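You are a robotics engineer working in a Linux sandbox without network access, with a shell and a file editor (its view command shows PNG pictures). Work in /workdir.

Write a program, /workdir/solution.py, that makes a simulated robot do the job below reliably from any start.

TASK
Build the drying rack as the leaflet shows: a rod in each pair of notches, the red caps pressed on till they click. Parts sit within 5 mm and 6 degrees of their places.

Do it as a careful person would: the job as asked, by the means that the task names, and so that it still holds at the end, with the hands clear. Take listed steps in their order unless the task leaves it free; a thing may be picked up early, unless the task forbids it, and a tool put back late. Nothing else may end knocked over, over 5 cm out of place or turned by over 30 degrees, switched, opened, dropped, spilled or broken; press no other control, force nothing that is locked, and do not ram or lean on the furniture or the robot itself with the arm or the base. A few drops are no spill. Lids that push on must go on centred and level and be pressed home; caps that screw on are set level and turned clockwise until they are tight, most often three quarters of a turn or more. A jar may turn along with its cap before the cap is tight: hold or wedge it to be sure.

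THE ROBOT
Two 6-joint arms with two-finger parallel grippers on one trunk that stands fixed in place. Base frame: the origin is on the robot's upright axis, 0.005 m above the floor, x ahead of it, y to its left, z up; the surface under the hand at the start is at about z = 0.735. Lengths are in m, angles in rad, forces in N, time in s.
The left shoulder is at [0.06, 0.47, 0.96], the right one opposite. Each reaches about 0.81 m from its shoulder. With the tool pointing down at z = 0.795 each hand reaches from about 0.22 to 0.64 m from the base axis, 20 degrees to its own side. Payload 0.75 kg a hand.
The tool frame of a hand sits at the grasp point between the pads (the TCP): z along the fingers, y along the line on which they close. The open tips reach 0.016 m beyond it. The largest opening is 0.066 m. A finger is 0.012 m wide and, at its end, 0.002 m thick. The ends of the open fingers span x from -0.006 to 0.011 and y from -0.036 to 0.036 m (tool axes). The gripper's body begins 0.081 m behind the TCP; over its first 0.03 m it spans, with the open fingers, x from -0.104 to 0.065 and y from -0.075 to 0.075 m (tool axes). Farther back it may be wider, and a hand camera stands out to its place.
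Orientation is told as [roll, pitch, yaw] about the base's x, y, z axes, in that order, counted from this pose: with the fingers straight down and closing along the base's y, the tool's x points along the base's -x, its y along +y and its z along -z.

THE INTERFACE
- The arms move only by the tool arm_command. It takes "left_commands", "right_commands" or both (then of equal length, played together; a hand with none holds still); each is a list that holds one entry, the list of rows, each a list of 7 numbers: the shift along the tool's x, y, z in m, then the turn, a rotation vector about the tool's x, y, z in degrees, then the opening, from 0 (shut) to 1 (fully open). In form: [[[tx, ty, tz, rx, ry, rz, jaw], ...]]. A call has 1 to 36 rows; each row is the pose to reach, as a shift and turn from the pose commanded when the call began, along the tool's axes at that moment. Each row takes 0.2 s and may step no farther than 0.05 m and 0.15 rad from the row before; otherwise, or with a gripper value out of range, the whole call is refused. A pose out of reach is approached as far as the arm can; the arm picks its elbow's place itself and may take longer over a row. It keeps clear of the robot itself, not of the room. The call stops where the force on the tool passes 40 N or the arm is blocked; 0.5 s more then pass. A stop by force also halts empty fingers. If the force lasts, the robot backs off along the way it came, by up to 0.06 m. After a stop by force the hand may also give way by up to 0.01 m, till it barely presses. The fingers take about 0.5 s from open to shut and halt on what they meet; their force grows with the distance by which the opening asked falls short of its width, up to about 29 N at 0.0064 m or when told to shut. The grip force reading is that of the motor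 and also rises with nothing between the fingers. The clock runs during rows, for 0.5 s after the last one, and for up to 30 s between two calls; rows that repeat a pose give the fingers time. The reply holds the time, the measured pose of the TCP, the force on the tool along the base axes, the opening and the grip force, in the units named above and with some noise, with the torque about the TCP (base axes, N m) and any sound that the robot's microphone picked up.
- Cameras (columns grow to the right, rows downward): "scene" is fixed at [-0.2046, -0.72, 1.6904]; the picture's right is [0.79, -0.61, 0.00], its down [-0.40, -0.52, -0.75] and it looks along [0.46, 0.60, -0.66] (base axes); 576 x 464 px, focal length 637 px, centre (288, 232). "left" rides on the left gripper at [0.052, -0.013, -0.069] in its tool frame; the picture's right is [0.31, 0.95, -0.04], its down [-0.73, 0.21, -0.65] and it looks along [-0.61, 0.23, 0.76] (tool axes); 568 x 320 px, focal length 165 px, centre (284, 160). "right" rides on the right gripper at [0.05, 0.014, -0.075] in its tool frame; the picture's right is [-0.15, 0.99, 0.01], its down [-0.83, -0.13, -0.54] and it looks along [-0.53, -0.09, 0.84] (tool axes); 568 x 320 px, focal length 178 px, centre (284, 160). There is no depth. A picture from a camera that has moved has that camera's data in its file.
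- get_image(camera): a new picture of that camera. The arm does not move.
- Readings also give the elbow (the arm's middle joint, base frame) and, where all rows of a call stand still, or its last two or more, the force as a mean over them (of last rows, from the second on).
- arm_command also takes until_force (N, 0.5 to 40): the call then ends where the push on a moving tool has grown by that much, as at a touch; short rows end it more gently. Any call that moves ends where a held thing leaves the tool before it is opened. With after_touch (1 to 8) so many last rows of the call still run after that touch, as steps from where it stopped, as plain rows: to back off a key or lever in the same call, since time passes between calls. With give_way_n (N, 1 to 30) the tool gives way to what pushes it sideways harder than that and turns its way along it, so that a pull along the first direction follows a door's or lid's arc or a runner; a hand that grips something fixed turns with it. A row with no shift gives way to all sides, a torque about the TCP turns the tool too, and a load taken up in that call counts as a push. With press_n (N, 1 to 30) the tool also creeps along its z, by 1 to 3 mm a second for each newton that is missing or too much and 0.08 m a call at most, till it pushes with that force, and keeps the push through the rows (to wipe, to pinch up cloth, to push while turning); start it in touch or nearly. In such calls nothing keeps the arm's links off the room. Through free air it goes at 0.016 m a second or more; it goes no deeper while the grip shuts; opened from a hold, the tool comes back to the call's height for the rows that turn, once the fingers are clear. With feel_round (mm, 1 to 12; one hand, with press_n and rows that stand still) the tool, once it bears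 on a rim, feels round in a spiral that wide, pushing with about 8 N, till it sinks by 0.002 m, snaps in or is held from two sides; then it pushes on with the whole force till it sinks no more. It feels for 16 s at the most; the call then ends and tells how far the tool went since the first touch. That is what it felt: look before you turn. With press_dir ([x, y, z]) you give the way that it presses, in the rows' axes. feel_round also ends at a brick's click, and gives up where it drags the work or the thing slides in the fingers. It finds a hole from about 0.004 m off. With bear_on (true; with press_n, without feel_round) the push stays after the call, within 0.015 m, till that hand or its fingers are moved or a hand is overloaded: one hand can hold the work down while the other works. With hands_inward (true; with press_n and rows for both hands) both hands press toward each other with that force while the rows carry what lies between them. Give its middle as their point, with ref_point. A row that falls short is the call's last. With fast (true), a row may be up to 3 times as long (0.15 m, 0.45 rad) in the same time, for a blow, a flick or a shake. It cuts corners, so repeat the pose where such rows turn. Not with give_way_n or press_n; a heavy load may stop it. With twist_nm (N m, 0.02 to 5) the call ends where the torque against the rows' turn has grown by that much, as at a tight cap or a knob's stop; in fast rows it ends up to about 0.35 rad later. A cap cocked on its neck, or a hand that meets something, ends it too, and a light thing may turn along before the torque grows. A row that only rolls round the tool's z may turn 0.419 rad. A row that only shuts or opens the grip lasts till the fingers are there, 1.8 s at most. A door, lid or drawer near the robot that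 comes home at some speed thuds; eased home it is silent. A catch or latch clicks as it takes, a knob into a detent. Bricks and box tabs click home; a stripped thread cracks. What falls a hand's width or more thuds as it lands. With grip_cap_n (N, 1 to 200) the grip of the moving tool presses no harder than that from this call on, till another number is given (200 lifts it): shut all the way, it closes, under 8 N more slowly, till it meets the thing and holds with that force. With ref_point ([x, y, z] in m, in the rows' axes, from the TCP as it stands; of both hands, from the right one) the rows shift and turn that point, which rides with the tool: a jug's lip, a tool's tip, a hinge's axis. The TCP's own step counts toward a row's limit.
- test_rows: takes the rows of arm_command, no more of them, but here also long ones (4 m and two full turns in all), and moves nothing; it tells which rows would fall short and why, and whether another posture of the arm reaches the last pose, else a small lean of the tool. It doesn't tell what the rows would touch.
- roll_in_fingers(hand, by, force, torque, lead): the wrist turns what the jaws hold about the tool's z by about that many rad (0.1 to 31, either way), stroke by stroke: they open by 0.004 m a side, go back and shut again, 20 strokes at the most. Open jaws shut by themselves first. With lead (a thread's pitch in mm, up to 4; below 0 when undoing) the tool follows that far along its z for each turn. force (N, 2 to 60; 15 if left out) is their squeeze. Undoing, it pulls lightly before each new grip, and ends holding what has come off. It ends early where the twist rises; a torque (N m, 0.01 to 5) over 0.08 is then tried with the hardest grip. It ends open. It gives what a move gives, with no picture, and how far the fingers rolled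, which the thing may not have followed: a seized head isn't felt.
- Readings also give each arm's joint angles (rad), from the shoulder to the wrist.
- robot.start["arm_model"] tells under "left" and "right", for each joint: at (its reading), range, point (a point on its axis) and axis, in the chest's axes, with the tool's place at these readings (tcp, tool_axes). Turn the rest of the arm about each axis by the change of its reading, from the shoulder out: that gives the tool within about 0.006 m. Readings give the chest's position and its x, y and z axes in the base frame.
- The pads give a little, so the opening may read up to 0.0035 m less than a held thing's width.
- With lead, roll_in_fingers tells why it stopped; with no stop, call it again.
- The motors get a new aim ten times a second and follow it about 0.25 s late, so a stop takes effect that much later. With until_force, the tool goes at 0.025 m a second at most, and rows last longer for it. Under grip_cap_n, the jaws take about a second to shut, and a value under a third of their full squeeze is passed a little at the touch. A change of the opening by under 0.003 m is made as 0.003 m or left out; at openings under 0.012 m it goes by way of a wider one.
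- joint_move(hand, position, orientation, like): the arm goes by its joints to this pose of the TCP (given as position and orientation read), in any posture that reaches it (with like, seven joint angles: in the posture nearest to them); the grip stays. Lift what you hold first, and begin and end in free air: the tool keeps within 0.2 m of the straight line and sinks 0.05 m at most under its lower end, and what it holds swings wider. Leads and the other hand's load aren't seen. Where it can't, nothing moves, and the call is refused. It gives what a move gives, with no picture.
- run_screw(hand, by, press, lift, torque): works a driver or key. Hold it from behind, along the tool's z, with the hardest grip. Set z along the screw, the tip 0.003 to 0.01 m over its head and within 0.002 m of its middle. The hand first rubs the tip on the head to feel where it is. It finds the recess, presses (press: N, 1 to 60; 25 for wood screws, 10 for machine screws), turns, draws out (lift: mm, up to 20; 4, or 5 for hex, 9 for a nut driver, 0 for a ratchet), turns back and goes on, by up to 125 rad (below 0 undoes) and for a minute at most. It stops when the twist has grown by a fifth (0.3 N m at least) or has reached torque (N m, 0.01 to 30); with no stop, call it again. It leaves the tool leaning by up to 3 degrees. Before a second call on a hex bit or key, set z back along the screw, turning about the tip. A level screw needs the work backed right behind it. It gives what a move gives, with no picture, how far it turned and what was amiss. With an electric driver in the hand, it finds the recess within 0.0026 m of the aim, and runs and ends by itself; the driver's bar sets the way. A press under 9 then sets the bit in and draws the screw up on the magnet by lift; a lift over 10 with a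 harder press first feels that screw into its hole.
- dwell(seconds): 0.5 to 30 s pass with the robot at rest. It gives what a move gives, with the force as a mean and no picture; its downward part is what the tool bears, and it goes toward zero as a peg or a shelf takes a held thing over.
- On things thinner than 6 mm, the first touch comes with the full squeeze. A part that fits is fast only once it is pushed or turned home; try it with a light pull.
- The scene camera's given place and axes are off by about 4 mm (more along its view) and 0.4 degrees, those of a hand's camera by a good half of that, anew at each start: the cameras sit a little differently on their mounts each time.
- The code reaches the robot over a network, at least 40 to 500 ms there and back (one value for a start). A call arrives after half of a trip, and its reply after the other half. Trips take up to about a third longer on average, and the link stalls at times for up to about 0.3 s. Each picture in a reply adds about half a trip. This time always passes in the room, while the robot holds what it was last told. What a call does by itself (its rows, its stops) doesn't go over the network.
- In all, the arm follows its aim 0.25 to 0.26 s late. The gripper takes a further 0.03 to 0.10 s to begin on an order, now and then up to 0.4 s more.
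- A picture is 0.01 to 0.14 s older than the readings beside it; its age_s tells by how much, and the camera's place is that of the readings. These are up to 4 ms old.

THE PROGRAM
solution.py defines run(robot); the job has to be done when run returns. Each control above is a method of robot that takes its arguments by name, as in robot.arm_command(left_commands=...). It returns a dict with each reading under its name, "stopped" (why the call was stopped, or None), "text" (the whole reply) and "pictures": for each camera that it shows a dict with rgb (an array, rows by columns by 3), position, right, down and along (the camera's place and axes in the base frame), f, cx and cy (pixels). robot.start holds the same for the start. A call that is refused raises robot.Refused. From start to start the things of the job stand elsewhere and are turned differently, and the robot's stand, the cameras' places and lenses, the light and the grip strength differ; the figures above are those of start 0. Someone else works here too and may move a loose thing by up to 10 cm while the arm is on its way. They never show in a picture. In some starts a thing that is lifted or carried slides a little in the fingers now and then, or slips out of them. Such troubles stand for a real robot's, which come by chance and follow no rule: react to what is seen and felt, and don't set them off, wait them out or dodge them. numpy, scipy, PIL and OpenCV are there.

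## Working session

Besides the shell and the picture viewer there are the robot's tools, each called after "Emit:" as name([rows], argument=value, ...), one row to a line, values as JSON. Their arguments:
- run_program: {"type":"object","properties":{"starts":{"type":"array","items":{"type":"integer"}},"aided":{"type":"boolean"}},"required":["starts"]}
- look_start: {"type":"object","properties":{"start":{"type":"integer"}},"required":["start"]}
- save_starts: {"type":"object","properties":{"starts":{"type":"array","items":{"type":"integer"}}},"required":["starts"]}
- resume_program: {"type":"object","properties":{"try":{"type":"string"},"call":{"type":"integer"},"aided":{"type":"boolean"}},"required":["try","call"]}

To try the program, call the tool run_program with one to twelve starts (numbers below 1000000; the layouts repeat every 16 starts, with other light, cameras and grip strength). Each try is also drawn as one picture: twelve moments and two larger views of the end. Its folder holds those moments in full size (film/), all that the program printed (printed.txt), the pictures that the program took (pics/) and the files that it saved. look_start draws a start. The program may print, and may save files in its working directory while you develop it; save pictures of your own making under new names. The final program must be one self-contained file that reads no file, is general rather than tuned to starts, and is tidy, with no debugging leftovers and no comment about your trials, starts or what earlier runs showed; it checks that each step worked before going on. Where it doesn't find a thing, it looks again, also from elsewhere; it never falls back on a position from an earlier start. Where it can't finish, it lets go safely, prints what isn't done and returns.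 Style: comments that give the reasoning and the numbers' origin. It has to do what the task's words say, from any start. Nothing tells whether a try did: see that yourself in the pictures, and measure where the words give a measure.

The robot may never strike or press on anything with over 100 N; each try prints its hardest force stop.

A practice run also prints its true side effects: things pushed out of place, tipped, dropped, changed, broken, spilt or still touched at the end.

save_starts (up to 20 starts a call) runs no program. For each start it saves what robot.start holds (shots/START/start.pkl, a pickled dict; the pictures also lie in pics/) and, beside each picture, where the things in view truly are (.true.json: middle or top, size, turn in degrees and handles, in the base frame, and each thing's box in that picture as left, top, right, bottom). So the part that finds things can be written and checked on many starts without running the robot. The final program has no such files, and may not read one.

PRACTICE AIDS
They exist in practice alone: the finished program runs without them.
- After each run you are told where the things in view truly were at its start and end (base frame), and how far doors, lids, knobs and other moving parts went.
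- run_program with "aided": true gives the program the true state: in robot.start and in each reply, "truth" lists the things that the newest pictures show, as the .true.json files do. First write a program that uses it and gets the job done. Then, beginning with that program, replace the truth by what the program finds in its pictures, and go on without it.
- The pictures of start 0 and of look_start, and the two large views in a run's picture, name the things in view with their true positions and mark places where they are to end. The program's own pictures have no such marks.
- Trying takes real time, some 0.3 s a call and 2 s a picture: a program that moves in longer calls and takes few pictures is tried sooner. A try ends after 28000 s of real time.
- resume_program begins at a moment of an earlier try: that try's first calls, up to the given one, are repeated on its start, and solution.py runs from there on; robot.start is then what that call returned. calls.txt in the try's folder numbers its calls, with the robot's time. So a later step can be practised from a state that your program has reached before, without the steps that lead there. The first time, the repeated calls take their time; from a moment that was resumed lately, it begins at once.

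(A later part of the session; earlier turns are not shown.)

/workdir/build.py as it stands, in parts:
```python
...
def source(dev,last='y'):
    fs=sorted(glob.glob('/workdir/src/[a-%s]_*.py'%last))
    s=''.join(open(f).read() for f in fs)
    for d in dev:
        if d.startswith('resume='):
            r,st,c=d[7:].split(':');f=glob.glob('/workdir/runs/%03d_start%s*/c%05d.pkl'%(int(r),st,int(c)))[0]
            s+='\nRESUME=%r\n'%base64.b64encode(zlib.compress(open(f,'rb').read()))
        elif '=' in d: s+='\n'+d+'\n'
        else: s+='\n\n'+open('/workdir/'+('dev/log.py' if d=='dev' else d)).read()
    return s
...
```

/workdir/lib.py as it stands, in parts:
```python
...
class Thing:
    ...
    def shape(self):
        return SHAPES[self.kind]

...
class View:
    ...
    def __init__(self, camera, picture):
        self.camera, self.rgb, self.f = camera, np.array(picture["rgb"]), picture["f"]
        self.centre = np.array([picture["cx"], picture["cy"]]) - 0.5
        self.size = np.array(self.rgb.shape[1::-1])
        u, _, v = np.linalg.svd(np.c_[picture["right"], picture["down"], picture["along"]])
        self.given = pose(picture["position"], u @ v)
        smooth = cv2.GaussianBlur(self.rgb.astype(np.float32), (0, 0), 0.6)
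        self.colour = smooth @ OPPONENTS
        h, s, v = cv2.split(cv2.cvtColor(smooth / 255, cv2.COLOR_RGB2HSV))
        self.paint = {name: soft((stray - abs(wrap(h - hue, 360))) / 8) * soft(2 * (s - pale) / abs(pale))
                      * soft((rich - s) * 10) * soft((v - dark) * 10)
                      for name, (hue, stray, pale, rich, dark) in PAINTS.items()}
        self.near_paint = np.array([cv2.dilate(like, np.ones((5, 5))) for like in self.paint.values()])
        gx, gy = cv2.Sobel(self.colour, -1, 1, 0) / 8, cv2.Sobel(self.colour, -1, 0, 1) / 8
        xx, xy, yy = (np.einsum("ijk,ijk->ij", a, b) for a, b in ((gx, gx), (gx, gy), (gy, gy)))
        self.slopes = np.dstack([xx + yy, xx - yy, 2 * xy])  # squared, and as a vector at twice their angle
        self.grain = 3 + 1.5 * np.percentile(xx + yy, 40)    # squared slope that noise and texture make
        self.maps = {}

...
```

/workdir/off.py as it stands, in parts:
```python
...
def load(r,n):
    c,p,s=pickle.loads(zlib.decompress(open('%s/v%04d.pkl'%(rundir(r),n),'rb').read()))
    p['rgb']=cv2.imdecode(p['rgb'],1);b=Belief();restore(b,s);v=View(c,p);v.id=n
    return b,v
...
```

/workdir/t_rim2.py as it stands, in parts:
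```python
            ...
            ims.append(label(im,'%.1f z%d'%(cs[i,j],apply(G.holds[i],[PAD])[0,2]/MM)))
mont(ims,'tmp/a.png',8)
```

View /workdir/runs/021_start137/film.png

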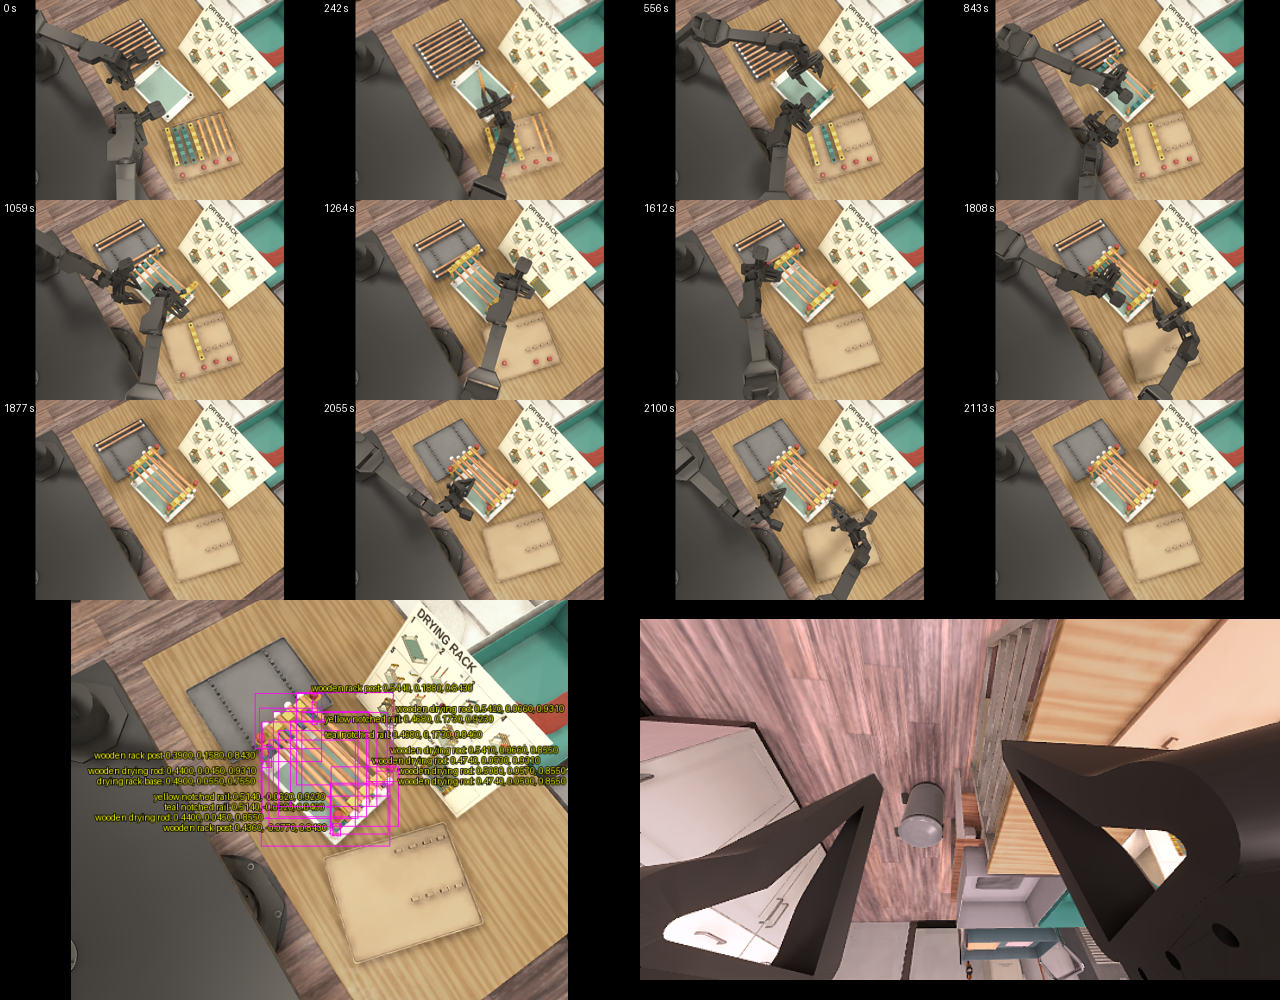

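```bash
cd /workdir && ls runs/021_start137 runs/021_start137/film; ls runs/021_start137/pics | wc -l; df -h /workdir | tail -1; head -5 runs/021_start137/calls.txt
```

```text
runs/021_start137:
calls.txt
film
film.png
pics
printed.txt
solution.py

runs/021_start137/film:
00_0s.png
01_242s.png
02_556s.png
03_843s.png
04_1059s.png
05_1264s.png
06_1612s.png
07_1808s.png
08_1877s.png
09_2055s.png
10_2100s.png
11_2113s.png
836
/dev/vda        252G   15G   68G  18% /
1 0.1 s get_image
2 0.7 s get_image
3 1.1 s get_image
4 2.4 s joint_move
5 6.7 s arm_command
```

```bash
cd /workdir && cat > ends.py <<'E'
"""ends.py RUN -> tmp/a.png: last scene picture of every start, zoomed on the rack"""
import sys,glob,cv2,numpy as np
tiles=[]
for d in sorted(glob.glob('runs/%03d_start*'%int(sys.argv[1]))):
    f=sorted(glob.glob(d+'/pics/*scene*.png'),key=lambda s:int(s.split('/')[-1].split('_')[0]))[-1]
    im=cv2.imread(f);h=cv2.cvtColor(im,cv2.COLOR_BGR2HSV).astype(int)
    import json;c=json.load(open(f[:-4]+'.json'))
    p=np.array([0.5,0.0,0.86])-c['position']
    u=c['cx']+c['f']*(p@c['right'])/(p@c['along']);v=c['cy']+c['f']*(p@c['down'])/(p@c['along'])
    u,v=int(u),int(v);t=cv2.resize(im[max(0,v-115):v+115,u-115:u+115],(500,500),interpolation=cv2.INTER_CUBIC)
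    cv2.putText(t,d.split('start')[1],(5,25),0,0.8,(255,255,255),2);tiles.append(t)
while len(tiles)%4: tiles.append(tiles[0]*0)
cv2.imwrite('tmp/a.png',np.vstack([np.hstack(tiles[i:i+4]) for i in range(0,len(tiles),4)]))
E
ls runs/021_start137/pics | tail -4; cat runs/021_start137/pics/$(ls runs/021_start137/pics | grep json | tail -1); python ends.py 21
```

```text
994_left.json
994_left.png
996_left.json
996_left.png
{"position": [0.4864, 0.1181, 1.0177], "right": [0.9588, -0.1869, 0.2141], "down": [-0.226, -0.0448, 0.9731], "along": [-0.1723, -0.9814, -0.0852], "f": 150.1, "cx": 284.0, "cy": 160.0, "age_s": 0.051}
```

View /workdir/tmp/a.png

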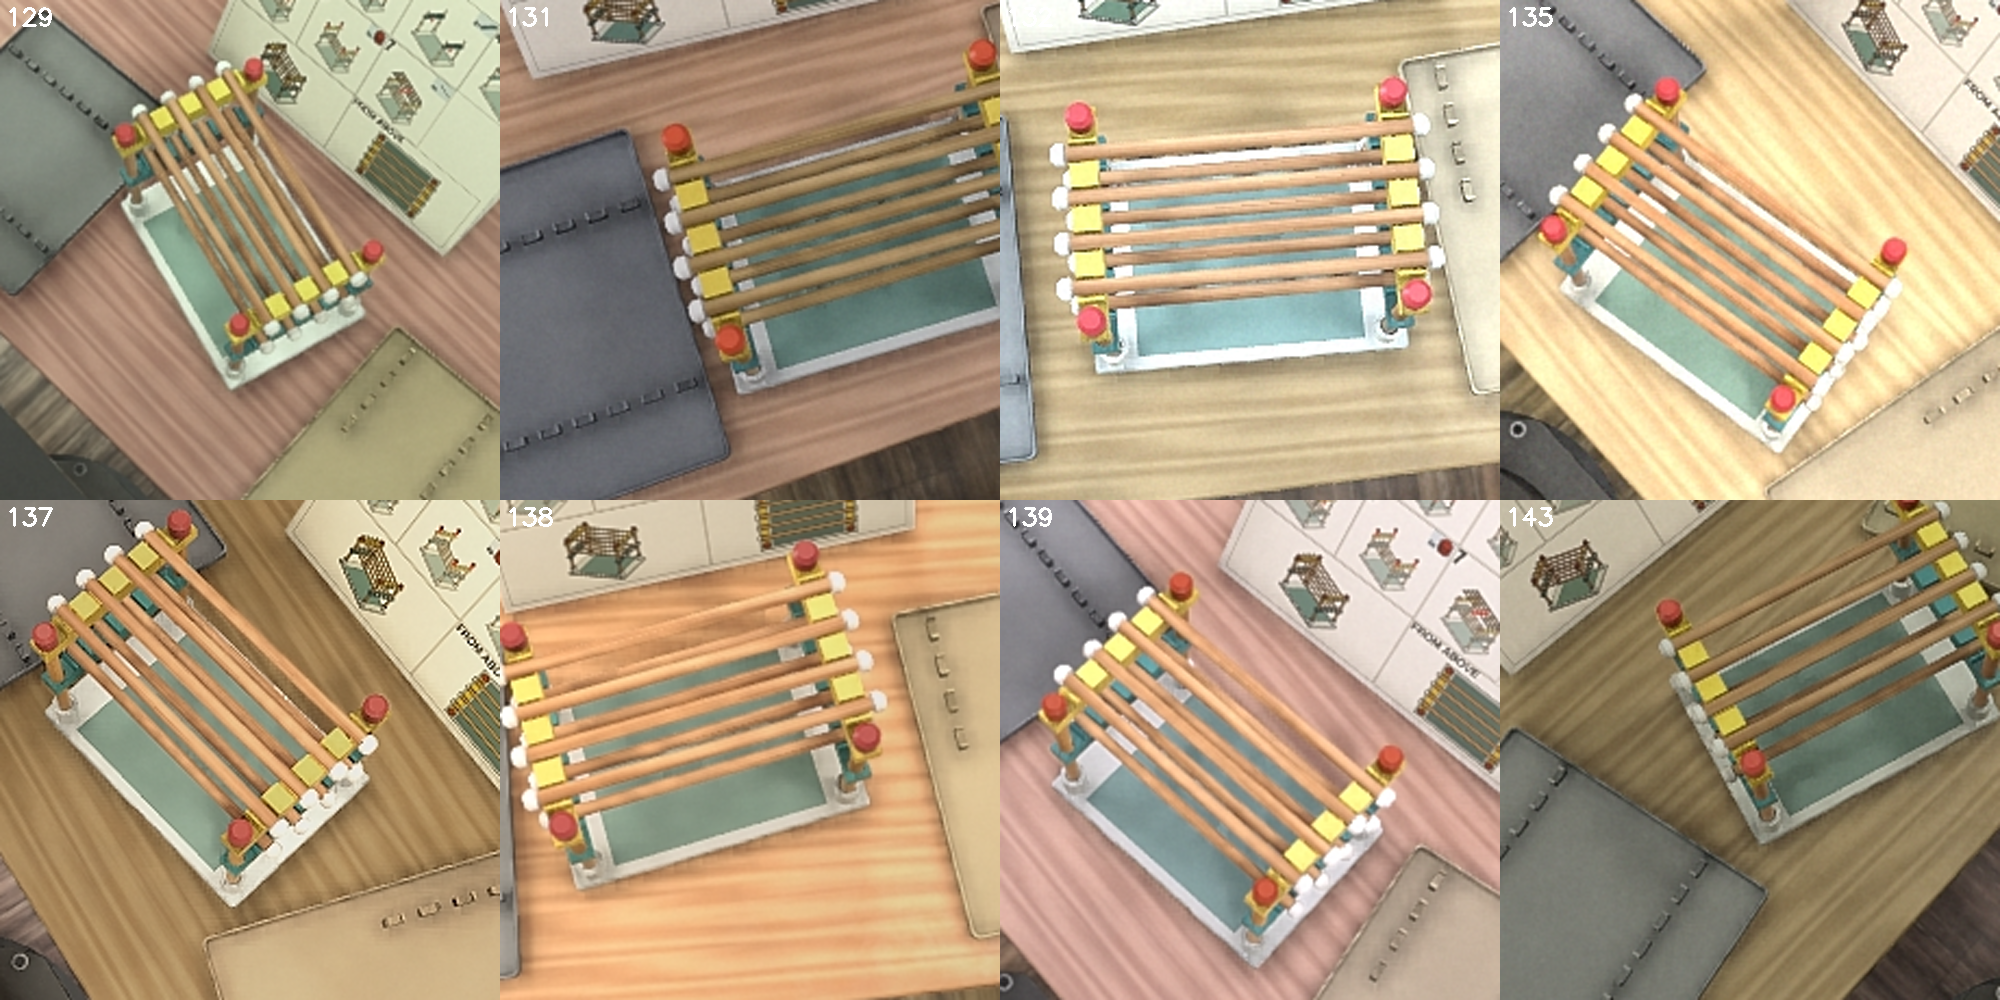

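```bash
cd /workdir && cat > sheet.py <<'E'
"""sheet.py RUN START cam from to cols [x0 y0 x1 y1] -> tmp/a.png"""
import sys,glob,cv2,numpy as np
r,s,cam,a,b,cols=sys.argv[1:7];a,b,cols=int(a),int(b),int(cols);crop=list(map(int,sys.argv[7:11]))
d=glob.glob('runs/%03d_start%s*'%(int(r),s))[0]
fs=sorted((int(f.split('/')[-1].split('_')[0]),f) for f in glob.glob(d+'/pics/*%s*.png'%cam.replace('all','')))
fs=[(n,f) for n,f in fs if a<=n<=b];print(len(fs))
W=2000//cols;tiles=[]
for n,f in fs:
    im=cv2.imread(f)
    if crop: im=im[crop[1]:crop[3],crop[0]:crop[2]]
    H=int(W*im.shape[0]/im.shape[1]) if cam!='all' else int(W*0.6)
    t=cv2.resize(im,(W,H),interpolation=cv2.INTER_AREA if W<im.shape[1] else cv2.INTER_CUBIC)
    cv2.putText(t,f.split('/')[-1][:-4],(3,15),0,0.5,(0,255,255),2);tiles.append(t)
while len(tiles)%cols: tiles.append(tiles[0]*0)
cv2.imwrite('tmp/a.png',np.vstack([np.hstack(tiles[i:i+cols]) for i in range(0,len(tiles),cols)]))
E
python sheet.py 21 137 scene 600 1330 7 110 20 400 290; awk '$1>1080' runs/021_start137/calls.txt | awk '{printf "%s:%s:%s ",$1,$2,substr($4,1,3)}'
```

```text
33
1081:1719.5:arm 1082:1720.6:arm 1083:1721.6:arm 1084:1722.7:arm 1085:1723.8:arm 1086:1724.8:arm 1087:1725.8:arm 1088:1726.9:arm 1089:1727.2:get 1090:1727.7:get 1091:1729.1:arm 1092:1730.3:arm 1093:1731.8:arm 1094:1733.4:arm 1095:1733.7:get 1096:1734.3:get 1097:1734.9:get 1098:1740.3:arm 1099:1742.0:arm 1100:1749.7:arm 1101:1750.0:get 1102:1751.5:arm 1103:1753.1:arm 1104:1753.3:get 1105:1755.0:arm 1106:1756.0:arm 1107:1757.0:arm 1108:1758.1:arm 1109:1759.3:arm 1110:1760.7:arm 1111:1762.3:arm 1112:1768.2:arm 1113:1768.6:get 1114:1769.3:get 1115:1774.5:arm 1116:1774.8:get 1117:1776.5:arm 1118:1776.8:get 1119:1777.4:get 1120:1780.0:arm 1121:1780.3:get 1122:1787.3:arm 1123:1790.3:arm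 1124:1790.6:get 1125:1791.9:arm 1126:1792.9:arm 1127:1793.9:arm 1128:1795.0:arm 1129:1796.0:arm 1130:1797.0:arm 1131:1798.2:arm 1132:1799.3:arm 1133:1800.3:arm 1134:1800.6:get 1135:1801.2:get 1136:1802.6:arm 1137:1803.8:arm 1138:1805.2:arm 1139:1806.8:arm 1140:1807.2:get 1141:1807.8:get 1142:1808.5:get 1143:1814.4:arm 1144:1818.5:arm 1145:1818.8:get 1146:1821.2:get 1147:1826.2:arm 1148:1826.5:get 1149:1830.0:arm 1150:1830.3:get 1151:1835.1:arm 1152:1835.4:get 1153:1837.6:arm 1154:1837.9:get 1155:1843.9:arm 1156:1844.2:get 1157:1852.6:arm 1158:1854.0:arm 1159:1854.3:get 1160:1859.5:arm 1161:1863.4:arm 1162:1864.6:arm 1163:1864.9:get 1164:1869.7:arm 1165:1872.9:arm 1166:1873.2:get 1167:1876.9:arm 1168:1877.2:get 1169:1883.1:arm 1170:1883.4:get 1171:1886.2:arm 1172:1886.5:get 1173:1888.7:arm 1174:1889.1:get 1175:1894.9:arm 1176:1897.6:arm 1177:1897.9:get 1178:1904.2:arm 1179:1904.5:get 1180:1906.5:arm 1181:1907.9:arm 1182:1908.9:arm 1183:1909.3:get 1184:1910.9:arm 1185:1912.0:arm 1186:1913.2:arm 1187:1914.7:arm 1188:1916.3:arm 1189:1922.3:arm 1190:1922.7:get 1191:1923.4:get 1192:1928.5:arm 1193:1928.9:get 1194:1932.6:arm 1195:1932.9:get 1196:1934.7:arm 1197:1935.7:arm 1198:1936.7:arm 1199:1937.0:get 1200:1937.7:get 1201:1942.2:arm 1202:1942.5:get 1203:1945.3:arm 1204:1945.6:get 1205:1950.7:arm 1206:1951.0:get 1207:1952.4:arm 1208:1953.4:arm 1209:1954.4:arm 1210:1955.5:arm 1211:1956.6:arm 1212:1957.6:arm 1213:1958.6:arm 1214:1959.6:arm 1215:1960.6:arm 1216:1961.6:arm 1217:1962.7:arm 1218:1963.7:arm 1219:1964.7:arm 1220:1965.0:get 1221:1965.6:get 1222:1967.0:arm 1223:1968.1:arm 1224:1969.2:arm 1225:1969.5:get 1226:1970.1:get 1227:1973.3:arm 1228:1973.6:get 1229:1975.0:arm 1230:1976.0:arm 1231:1977.0:arm 1232:1978.0:arm 1233:1979.0:arm 1234:1980.0:arm 1235:1981.1:arm 1236:1982.1:arm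 1237:1983.1:arm 1238:1983.4:get 1239:1984.0:get 1240:1985.4:arm 1241:1986.4:arm 1242:1987.4:arm 1243:1988.5:arm 1244:1989.5:arm 1245:1989.8:get 1246:1990.4:get 1247:1994.7:arm 1248:1995.0:get 1249:2003.0:arm 1250:2003.3:get 1251:2004.7:arm 1252:2005.7:arm 1253:2006.8:arm 1254:2007.8:arm 1255:2008.8:arm 1256:2009.8:arm 1257:2010.9:arm 1258:2011.9:arm 1259:2013.0:arm 1260:2013.3:get 1261:2013.9:get 1262:2015.3:arm 1263:2016.5:arm 1264:2017.9:arm 1265:2019.5:arm 1266:2019.9:get 1267:2020.8:get 1268:2021.4:get 1269:2028.8:arm 1270:2030.5:arm 1271:2035.4:arm 1272:2035.7:get 1273:2037.1:arm 1274:2038.8:arm 1275:2039.8:arm 1276:2040.2:get 1277:2041.8:arm 1278:2042.9:arm 1279:2044.1:arm 1280:2045.5:arm 1281:2047.1:arm 1282:2054.4:arm 1283:2054.7:get 1284:2055.4:get 1285:2060.8:arm 1286:2061.2:get 1287:2065.8:arm 1288:2066.2:get 1289:2067.9:arm 1290:2068.2:get 1291:2068.8:get 1292:2072.3:arm 1293:2072.6:get 1294:2074.0:arm 1295:2075.0:arm 1296:2076.1:arm 1297:2077.1:arm 1298:2078.1:arm 1299:2079.1:arm 1300:2080.1:arm 1301:2080.4:get 1302:2081.0:get 1303:2082.4:arm 1304:2083.7:arm 1305:2085.1:arm 1306:2086.7:arm 1307:2087.0:get 1308:2087.6:get 1309:2088.2:get 1310:2088.8:get 1311:2089.5:get 1312:2090.1:get 1313:2090.7:get 1314:2091.3:get 1315:2091.9:get 1316:2097.9:arm 1317:2098.2:get 1318:2098.9:get 1319:2099.4:get 1320:2100.0:get 1321:2100.6:get 1322:2101.2:get 1323:2101.8:get 1324:2107.6:arm 1325:2111.5:arm 1326:2111.9:get 1327:2113.1:get 
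```

View /workdir/tmp/a.png

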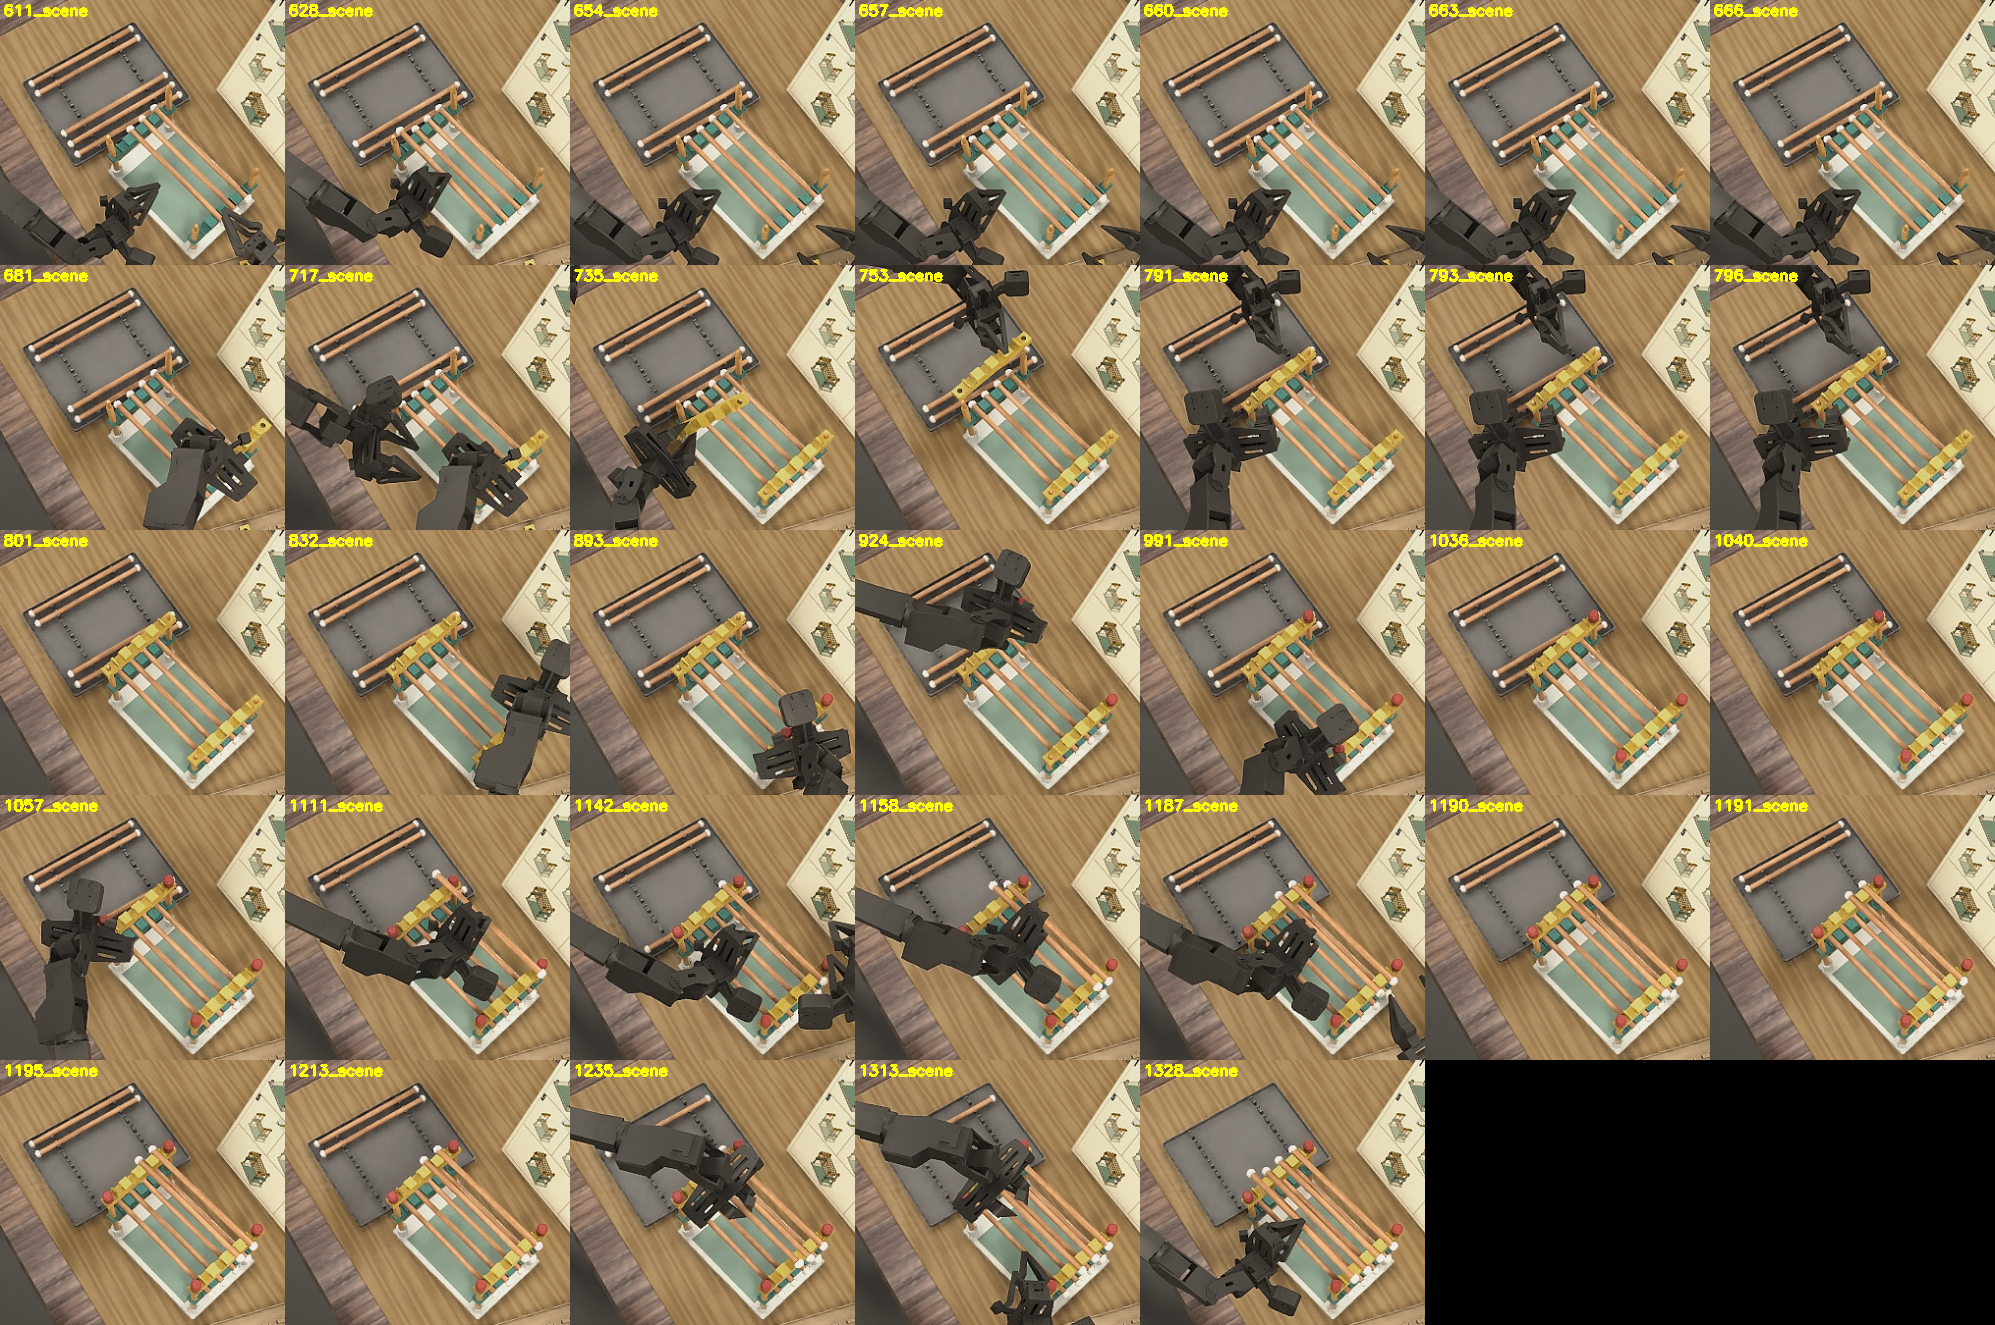

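```bash
cd /workdir && python sheet.py 21 137 all 30 75 4; cat src/e_vision.py
```

```text
15


# ---------------------------------------------------------------- seeing

OPPONENTS = np.float32([[0.33, 1, 0.5], [0.33, -1, 0.5], [0.33, 0, -1]])  # brightness and two colour differences
DICE = np.random.default_rng(0)

Fit = namedtuple("Fit", "support weakest length share pose update")


def soft(x):
    return np.clip(0.5 + x, 0, 1)


def agreement(slopes, angle):
    """1 where the colour changes only along the angle, 0.25 where it has no direction, 0 where only across."""
    cosine = (slopes[..., 1] * np.cos(2 * angle) + slopes[..., 2] * np.sin(2 * angle)) / (slopes[..., 0] + 1e-3)
    return np.square((1 + cosine) / 2)


class View:
    """One picture, with the maps that are drawn from it."""

    def __init__(self, camera, picture):
        self.camera, self.rgb, self.f = camera, np.array(picture["rgb"]), picture["f"]
        self.centre = np.array([picture["cx"], picture["cy"]]) - 0.5
        self.size = np.array(self.rgb.shape[1::-1])
        u, _, v = np.linalg.svd(np.c_[picture["right"], picture["down"], picture["along"]])
        self.given = pose(picture["position"], u @ v)
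        smooth = cv2.GaussianBlur(self.rgb.astype(np.float32), (0, 0), 0.6)
        self.colour = smooth @ OPPONENTS
        h, s, v = cv2.split(cv2.cvtColor(smooth / 255, cv2.COLOR_RGB2HSV))
        self.paint = {name: soft((stray - abs(wrap(h - hue, 360))) / 8) * soft(2 * (s - pale) / abs(pale))
                      * soft((rich - s) * 10) * soft((v - dark) * 10)
                      for name, (hue, stray, pale, rich, dark) in PAINTS.items()}
        self.near_paint = np.array([cv2.dilate(like, np.ones((5, 5))) for like in self.paint.values()])
        gx, gy = cv2.Sobel(self.colour, -1, 1, 0) / 8, cv2.Sobel(self.colour, -1, 0, 1) / 8
        xx, xy, yy = (np.einsum("ijk,ijk->ij", a, b) for a, b in ((gx, gx), (gx, gy), (gy, gy)))
        self.slopes = np.dstack([xx + yy, xx - yy, 2 * xy])  # squared, and as a vector at twice their angle
        self.grain = 3 + 1.5 * np.percentile(xx + yy, 40)    # squared slope that noise and texture make
        self.maps = {}

    def project(self, points):
        return points[..., :2] / np.maximum(points[..., 2:], 1e-6) * self.f + self.centre

    def pixels(self, uv):
        return np.moveaxis(np.rint(uv).clip(0, self.size - 1).astype(int), -1, 0)

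    def shows(self, points, border=3):
        uv = self.project(points)
        return np.all((uv > border) & (uv < self.size - 1 - border), -1) & (points[..., 2] > 0.02)

    def ridges(self, blur):
        """Edge strength in eight directions, blurred, less that of the surroundings so that clutter doesn't draw."""
        if blur not in self.maps:
            power = self.slopes[..., 0]
            strength = np.sqrt(power) / (np.sqrt(power) + 8)
            layers = [strength * agreement(self.slopes, np.float32(i * np.pi / 8)) ** 2 for i in range(8)]
            self.maps[blur] = blur * np.array([cv2.GaussianBlur(a, (0, 0), blur) - cv2.blur(a, (8 * blur + 5,) * 2)
                                               for a in layers])
        return self.maps[blur]

    def edges_near(self, uv, normal, reach, paints):
        """For each place, how far along its normal the likeliest edge lies, and how much that one counts."""
        steps = np.arange(-reach - 1, reach + 1.01, 0.5)
        grid = (uv[:, None] + steps[:, None] * normal[:, None]).astype(np.float32)
        along = np.float32(normal[:, None, ::-1] * (1, -1))
        profile = sum(cv2.remap(self.colour, grid + i * along, None, cv2.INTER_CUBIC, borderMode=cv2.BORDER_REPLICATE)
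                      for i in (-1, 0, 1)) / 3
        slope = norm(profile[:, 2:] - profile[:, :-2])
        a, b, c = slope[:, :-2], slope[:, 1:-1], slope[:, 2:]
        peak = (b >= a) & (b > c)
        offset = steps[2:-2] + peak * 0.25 * (a - c) / np.minimum(a - 2 * b + c, -1e-6)
        x, y = self.pixels(grid[:, 2:-2])
        lined_up = agreement(cv2.remap(self.slopes, grid[:, 2:-2], None, cv2.INTER_LINEAR), heading(normal.T)[:, None])
        worth = peak * self.near_paint[paints[:, None], y, x] * soft(2 * lined_up - 1) * b ** 2 / (b ** 2 + self.grain)
        best = np.arange(len(uv)), (worth * b ** 0.35 * np.exp(-2 * (offset / reach) ** 2)).argmax(1)
        return offset[best], worth[best]


class Fitter:
    """Lays a thing's edges onto one picture, starting from where it is believed to be.

    The unknowns are its pose (6) and size, a shift of the picture (2) and a swelling of round flanks.
    The last three, and a little of the others, stand for what shading and blur do to all edges alike.
    """

    SLACK = np.r_[spread(0.12, 0.04), 0.002, 0.15, 0.15, 0.5]

    def __init__(self, belief, view, thing):
        self.belief, self.view, self.thing = belief, view, thing
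        self.T, G = belief.relative(view.camera, thing)
        self.G = np.pad(G, ((0, 3), (0, 0)))
        self.S = self.G @ belief.P @ self.G.T + np.diag(self.SLACK ** 2)
        self.u = np.zeros(10)

    def model(self):
        T, size = self.T @ nudge(self.u[:6]), self.belief.scale * np.exp(self.u[6])
        return T, size, inv(T)[:3, 3] / size

    def choose_visible(self):
        belief, shape = self.belief, self.thing.shape
        T, size, eye = self.model()
        points = shape.outline(eye)[0]
        framed = self.view.shows(apply(T, points * size))
        if framed.sum() < 8:
            return False
        facing = ~hidden(placed(shape.solids, pose(), 1, -0.2 * MM), eye, points)
        seen = np.flatnonzero(framed & facing)
        # What stands in front has moved by its share of the correction found so far.
        kept, belief.x = belief.x, belief.x + belief.P @ self.G.T @ np.linalg.solve(self.S, self.u)
        C = belief.camera(self.view.camera)[0]
        rays = apply(C @ T, points[seen] * size) - C[:3, 3]
        lost = hidden(belief.screens(self.view.camera, [self.thing]), C[:3, 3], C[:3, 3] + rays)
        # An outline doesn't show against a part of the same paint.
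        alike = [other for other in belief.known() if other is not self.thing and other.shape.paint == shape.paint]
        lost |= hidden(belief.solids(alike), C[:3, 3], C[:3, 3] + 4 * rays)
        belief.x, self.seen = kept, seen[~lost]
        self.paints, self.telling = shape.paints[self.seen], shape.telling[self.seen]
        self.share = self.telling.sum() / max(1, shape.telling[facing].sum())
        return len(self.seen) >= 8

    def samples(self):
        """Pixels, normals and lengths of the visible edge samples, and how the pixels go with the unknowns."""
        T, size, eye = self.model()
        points, outward = (a[self.seen] for a in self.thing.shape.outline(eye))
        points, steps = points * size, self.thing.shape.edges[self.seen, 3:6] * size
        ahead = apply(T, points)
        depth = ahead[:, 2, None, None]
        D = self.view.f / depth * (T[:2, :3] - ahead[:, :2, None] / depth * T[2, :3])
        step, swell = (D @ steps[..., None])[..., 0], unit((D @ outward[..., None])[..., 0])
        J = np.concatenate([D, np.cross(points[:, None], D), D @ points[..., None],
                            np.tile(np.eye(2), (len(D), 1, 1)), swell[..., None]], -1)
        uv = self.view.project(ahead) + J[..., 7:] @ self.u[7:]
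        return uv, unit(step[:, ::-1] * (-1, 1)), norm(step), J

    def search(self):
        """Breeds guesses against ever sharper edge maps, where the doubt is more than a pixel."""
        uv, normal, length, J = self.samples()
        weight = length.clip(0, 4) * self.telling
        pick = DICE.choice(len(uv), 200, p=weight / weight.sum())
        root = np.linalg.cholesky(self.S)
        uv, J, layer = uv[pick], J[pick] @ root, np.rint(heading(normal[pick].T) * 8 / np.pi).astype(int) % 8
        doubt = np.sqrt(np.square(J).sum((1, 2)).mean())
        if doubt < 1.3:
            return
        guesses = DICE.normal(size=(2500, 10)) * np.linspace(0, 2.6, 2500)[:, None] ** 0.5
        for blur in [b for b in (4, 4, 2, 2, 1, 1) if b < 0.5 * doubt or b == 1]:
            x, y = self.view.pixels(uv + np.tensordot(guesses, J, (1, 2)))
            paint = 0.3 + 0.7 * self.view.near_paint[self.paints[pick], y, x]
            score = (self.view.ridges(blur)[layer, y, x] * paint).mean(1) - 0.002 * norm(guesses) ** 2
            best = guesses[np.argsort(-score)[:40]]
            a, b, c = best[DICE.integers(40, size=(3, 1000))]
            guesses = a + 0.6 * DICE.random((1000, 1)) * (b - c) + DICE.normal(size=a.shape) * 0.5 * blur / doubt
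            guesses[:40] = best
        self.u = root @ best[0]

    def run(self):
        """The fit, or None if the thing isn't in sight. Of its edges, share are in sight and support there."""
        if not self.choose_visible():
            return None
        self.search()
        if self.u.any() and not self.choose_visible():
            return None
        for reach in (4, 4, 3, 3, 2, 2, 2):
            uv, normal, length, J = self.samples()
            J = np.einsum("ni,nij->nj", normal, J)
            offset, worth = self.view.edges_near(uv, normal, reach, self.paints)
            weight = (length / 3).clip(0, 1) * worth / (1 + (4 * offset / reach) ** 2) ** 1.5
            weight *= 1 / 0.45 ** 2 / (1 + weight.sum() / 100)  # 0.45 px each, and neighbours err together
            information, pull = J.T @ (weight[:, None] * J), J.T @ (weight * (offset + J @ self.u))
            self.u = self.S @ np.linalg.solve(np.eye(10) + information @ self.S, pull)
        there, length = worth * np.exp(-offset ** 4), length.clip(1e-3, 5)
        support = np.average(there, weights=length * self.telling)
        weakest = min(np.average(there, weights=length * (self.telling == sort)) for sort in set(self.telling))
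        surprise = self.u @ np.linalg.solve(self.S, self.u)
        return Fit(support - 0.003 * max(0, surprise - 12), weakest, length.sum(), self.share,
                   self.belief.where(self.thing) @ nudge(self.u[:6]), (self.G, self.S, information, pull))


def bars(belief, view, kind, count):
    """Poses in which a lying part of this kind might be seen: bars of its paint and size that stand out sideways."""
    shape = SHAPES[kind]
    C = belief.camera(view.camera)[0]
    length, width = shape.length * belief.scale, shape.width * belief.scale
    across = min(width / 4, 0.008)
    along = max(length / 32, across)
    flank, n = round((width / 2 + max(0.004, 0.06 * width)) / across), round(length / along) // 2 * 2 + 1
    # The scene camera is searched over all that the arms reach, a hand's camera in the 0.35 m before it.
    middle, radius = ((0.5, 0), 0.72) if view.camera == "scene" else (C[:2, 3] + 0.1 * C[:2, 2], 0.35)
    middle = np.r_[middle, belief.table + 0.02]
    lens = np.array([[view.f, 0, view.centre[0]], [0, view.f, view.centre[1]], [0, 0, 1]])
    picture = np.dstack([view.colour, view.paint[shape.paint]]).astype(np.float32)
    size = int(2 * radius / along), int(2 * radius / across)
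    peaks = []
    for yaw in np.arange(0, np.pi, np.pi / 3 if kind == "cap" else min(0.6 * width / length, 0.1)):
        R = rot(yaw * EZ)
        grid = pose(middle, R) @ np.array([[along, 0, -radius], [0, across, -radius], [0, 0, 0], [0, 0, 1]])
        H = lens @ (inv(C) @ grid)[:3]
        top = cv2.warpPerspective(picture, H, size, flags=cv2.INTER_LINEAR | cv2.WARP_INVERSE_MAP)
        top = cv2.blur(top, (n // 12 * 2 + 1, 1))
        before = H[2, 0] * np.arange(size[0]) + H[2, 1] * np.arange(size[1])[:, None] + H[2, 2] > 0.03
        sides = [(top - np.roll(top, i * flank, 0))[..., :3] for i in (-1, 1)]
        contrast = np.sqrt(np.einsum("ijk,ijk->ij", *sides).clip(0))
        bar = before * cv2.blur(top[..., 3], (1, flank // 2 * 2 + 1)) * contrast / (contrast + 12)
        beyond = cv2.blur(bar, (5, 1))
        score = cv2.blur(bar, (n, 1)) - 0.4 * (np.roll(beyond, n // 2 + 3, 1) + np.roll(beyond, -(n // 2) - 3, 1))
        for j, i in zip(*np.nonzero((score > 0.15) & (score == cv2.dilate(score, np.ones((2 * flank - 1, n)))))):
            peaks.append((score[j, i], (grid @ (i, j, 1))[:3], R))
    kept = []
    for _, p, R in sorted(peaks, key=lambda peak: -peak[0])[:1000]:
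        within_reach = p[0] > 0.19 and min(norm((p - s)[:2]) for s in SHOULDER.values()) < 0.82
        twin = any(np.all(abs((p - T[:3, 3]) @ T[:3, :2]) < (length * 0.6, width * 0.8))
                   and (kind != "base" or abs(R[:, 0] @ T[:3, 0]) > 0.97) for T in kept)
        if within_reach and not twin and len(kept) < count:
            kept.append(pose(p, R))
    return kept


def beside(belief, kind, others):
    """Poses next to long parts: they are laid out in rows, and wood in a pale tray hardly stands out."""
    rows = [other for other in others if kind != "cap" and abs(other.shape.length - SHAPES[kind].length) < 0.005]
    return [belief.berth(other) @ pose(side * EY) for other in rows for side in (-0.037, 0.037)]


def rims_beside(belief, view, cap):
    """Points on the rims that run past a cap: up to two straight edges at their height. A tray's floor is plain."""
    angles = np.arange(0, 360, 4) * DEG
    lines = np.mgrid[0.012:0.03:19j, -0.024:0.024:17j, 0.002:0.002:1j].reshape(3, -1).T
    points = apply(pose(belief.middle(cap), turns(EZ, angles)), lines).reshape(-1, 19, 17, 3)
    C = belief.camera(view.camera)[0]
    body = placed(belief.solids([cap]), pose(), 1, 2 * MM)
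    seen = ~hidden(body, C[:3, 3], 2 * points.reshape(-1, 3) - C[:3, 3]).reshape(points.shape[:3])
    uv = view.project(apply(inv(C), points))
    x, y = view.pixels(uv)
    slopes, across = view.slopes[y, x], heading((uv[:, :, -1:] - uv[:, :, :1]).T).T + np.pi / 2
    worth = agreement(slopes, across) ** 2 * slopes[..., 0] / (slopes[..., 0] + 20 + view.grain)
    scores, rims = (worth * seen).sum(-1) / (seen.sum(-1) + 2), [np.zeros((0, 3))]
    for _ in range(2):
        i, j = np.unravel_index(scores.argmax(), scores.shape)
        if scores[i, j] > 0.27:
            rims.append(points[i, np.argmax(scores[i] > 0.75 * scores[i, j])])  # its inner edge
        scores[abs(np.cos(angles - angles[i])) > 0.15] = 0  # the other one is square to it
    return np.concatenate(rims)


def sized(T, scale):
    return pose(T[..., :3, 3] * scale, T[..., :3, :3])


def apart(balls, others):
    """The gap between two sets of balls; below zero where they overlap."""
    return (norm(balls[:, None, :3] - others[:, :3]) - balls[:, 3:] - others[:, 3]).min(initial=1.0)


def trial(belief, view, thing, T):
    """Fits a missing thing as if it lay about at T. None where that place is taken or out of sight."""
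    def taken(T, share):
        core = belief.balls(thing, T) * (1, 1, 1, share)
        return any(apart(core, belief.balls(other)) < 0 for other in belief.known())

    if taken(T, 0.2):
        return None
    if thing is belief.base:
        belief.put(thing, "table", shifted(T, (belief.table - T[2, 3]) * EZ), spread((12, 12, 0), (0, 0, 5)), T)
    else:  # the longer a bar, the less sure its ends and the surer its direction
        length = thing.shape.length
        belief.put(thing, "table", T, spread((4 + 45 * length, 4, 5), (1, 1.3, 0.45 / length)), belief.berth(thing, T))
    fit = Fitter(belief, view, thing).run()
    thing.parent = None
    return fit if fit and fit.length > 25 and fit.support > 0.3 and not taken(fit.pose, 0.6) else None


def merit(fit):
    """A true part that is well in sight gets over 1.1, wood grain and trays' rims get less."""
    return (fit.support + fit.weakest) * min(1, fit.share / 0.35)


def sightings(belief, view, thing, places):
    """What a picture shows of a missing thing at these places, the likeliest first."""
    def tried(place, poses):
        return list(filter(None, (trial(belief, view, thing, place @ sized(T, belief.scale)) for T in poses)))

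    fits = []
    for place in places:
        usual = tried(place, thing.shape.lying)
        odd = tried(place, thing.shape.tumbled if usual and max(map(merit, usual)) < 1.5 else [])
        fits += usual + [fit._replace(weakest=fit.weakest - 0.15) for fit in odd]  # with more tries one fits by luck
    return sorted(fits, key=merit, reverse=True)


def find(belief, view, kind, least):
    """Takes the missing parts of a kind that a picture shows with that merit into the belief. Gives the other fits."""
    missing, doubtful = belief.missing(kind), []
    places = bars(belief, view, kind, KIT[kind] + 9) + beside(belief, kind, belief.on("table")) if missing else []
    while missing and places:
        fits, places = sightings(belief, view, missing[0], places), []
        for first in fits:
            fit = trial(belief, view, missing[0], first.pose) if missing and merit(first) > 0.6 else None
            # Just how a small part lies shows only when nearly all of it is in sight.
            whole = fit and fit.share > (0.45 if kind in ("base", "rod") else 0.8)
            if whole and min(merit(fit), merit(first)) > max(least, merit(first) - 0.15):
                missing[0].parent = "table"
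                belief.learn(*fit.update)
                places += beside(belief, kind, [missing.pop(0)])
            elif fit:
                doubtful.append(fit)
    return doubtful
```

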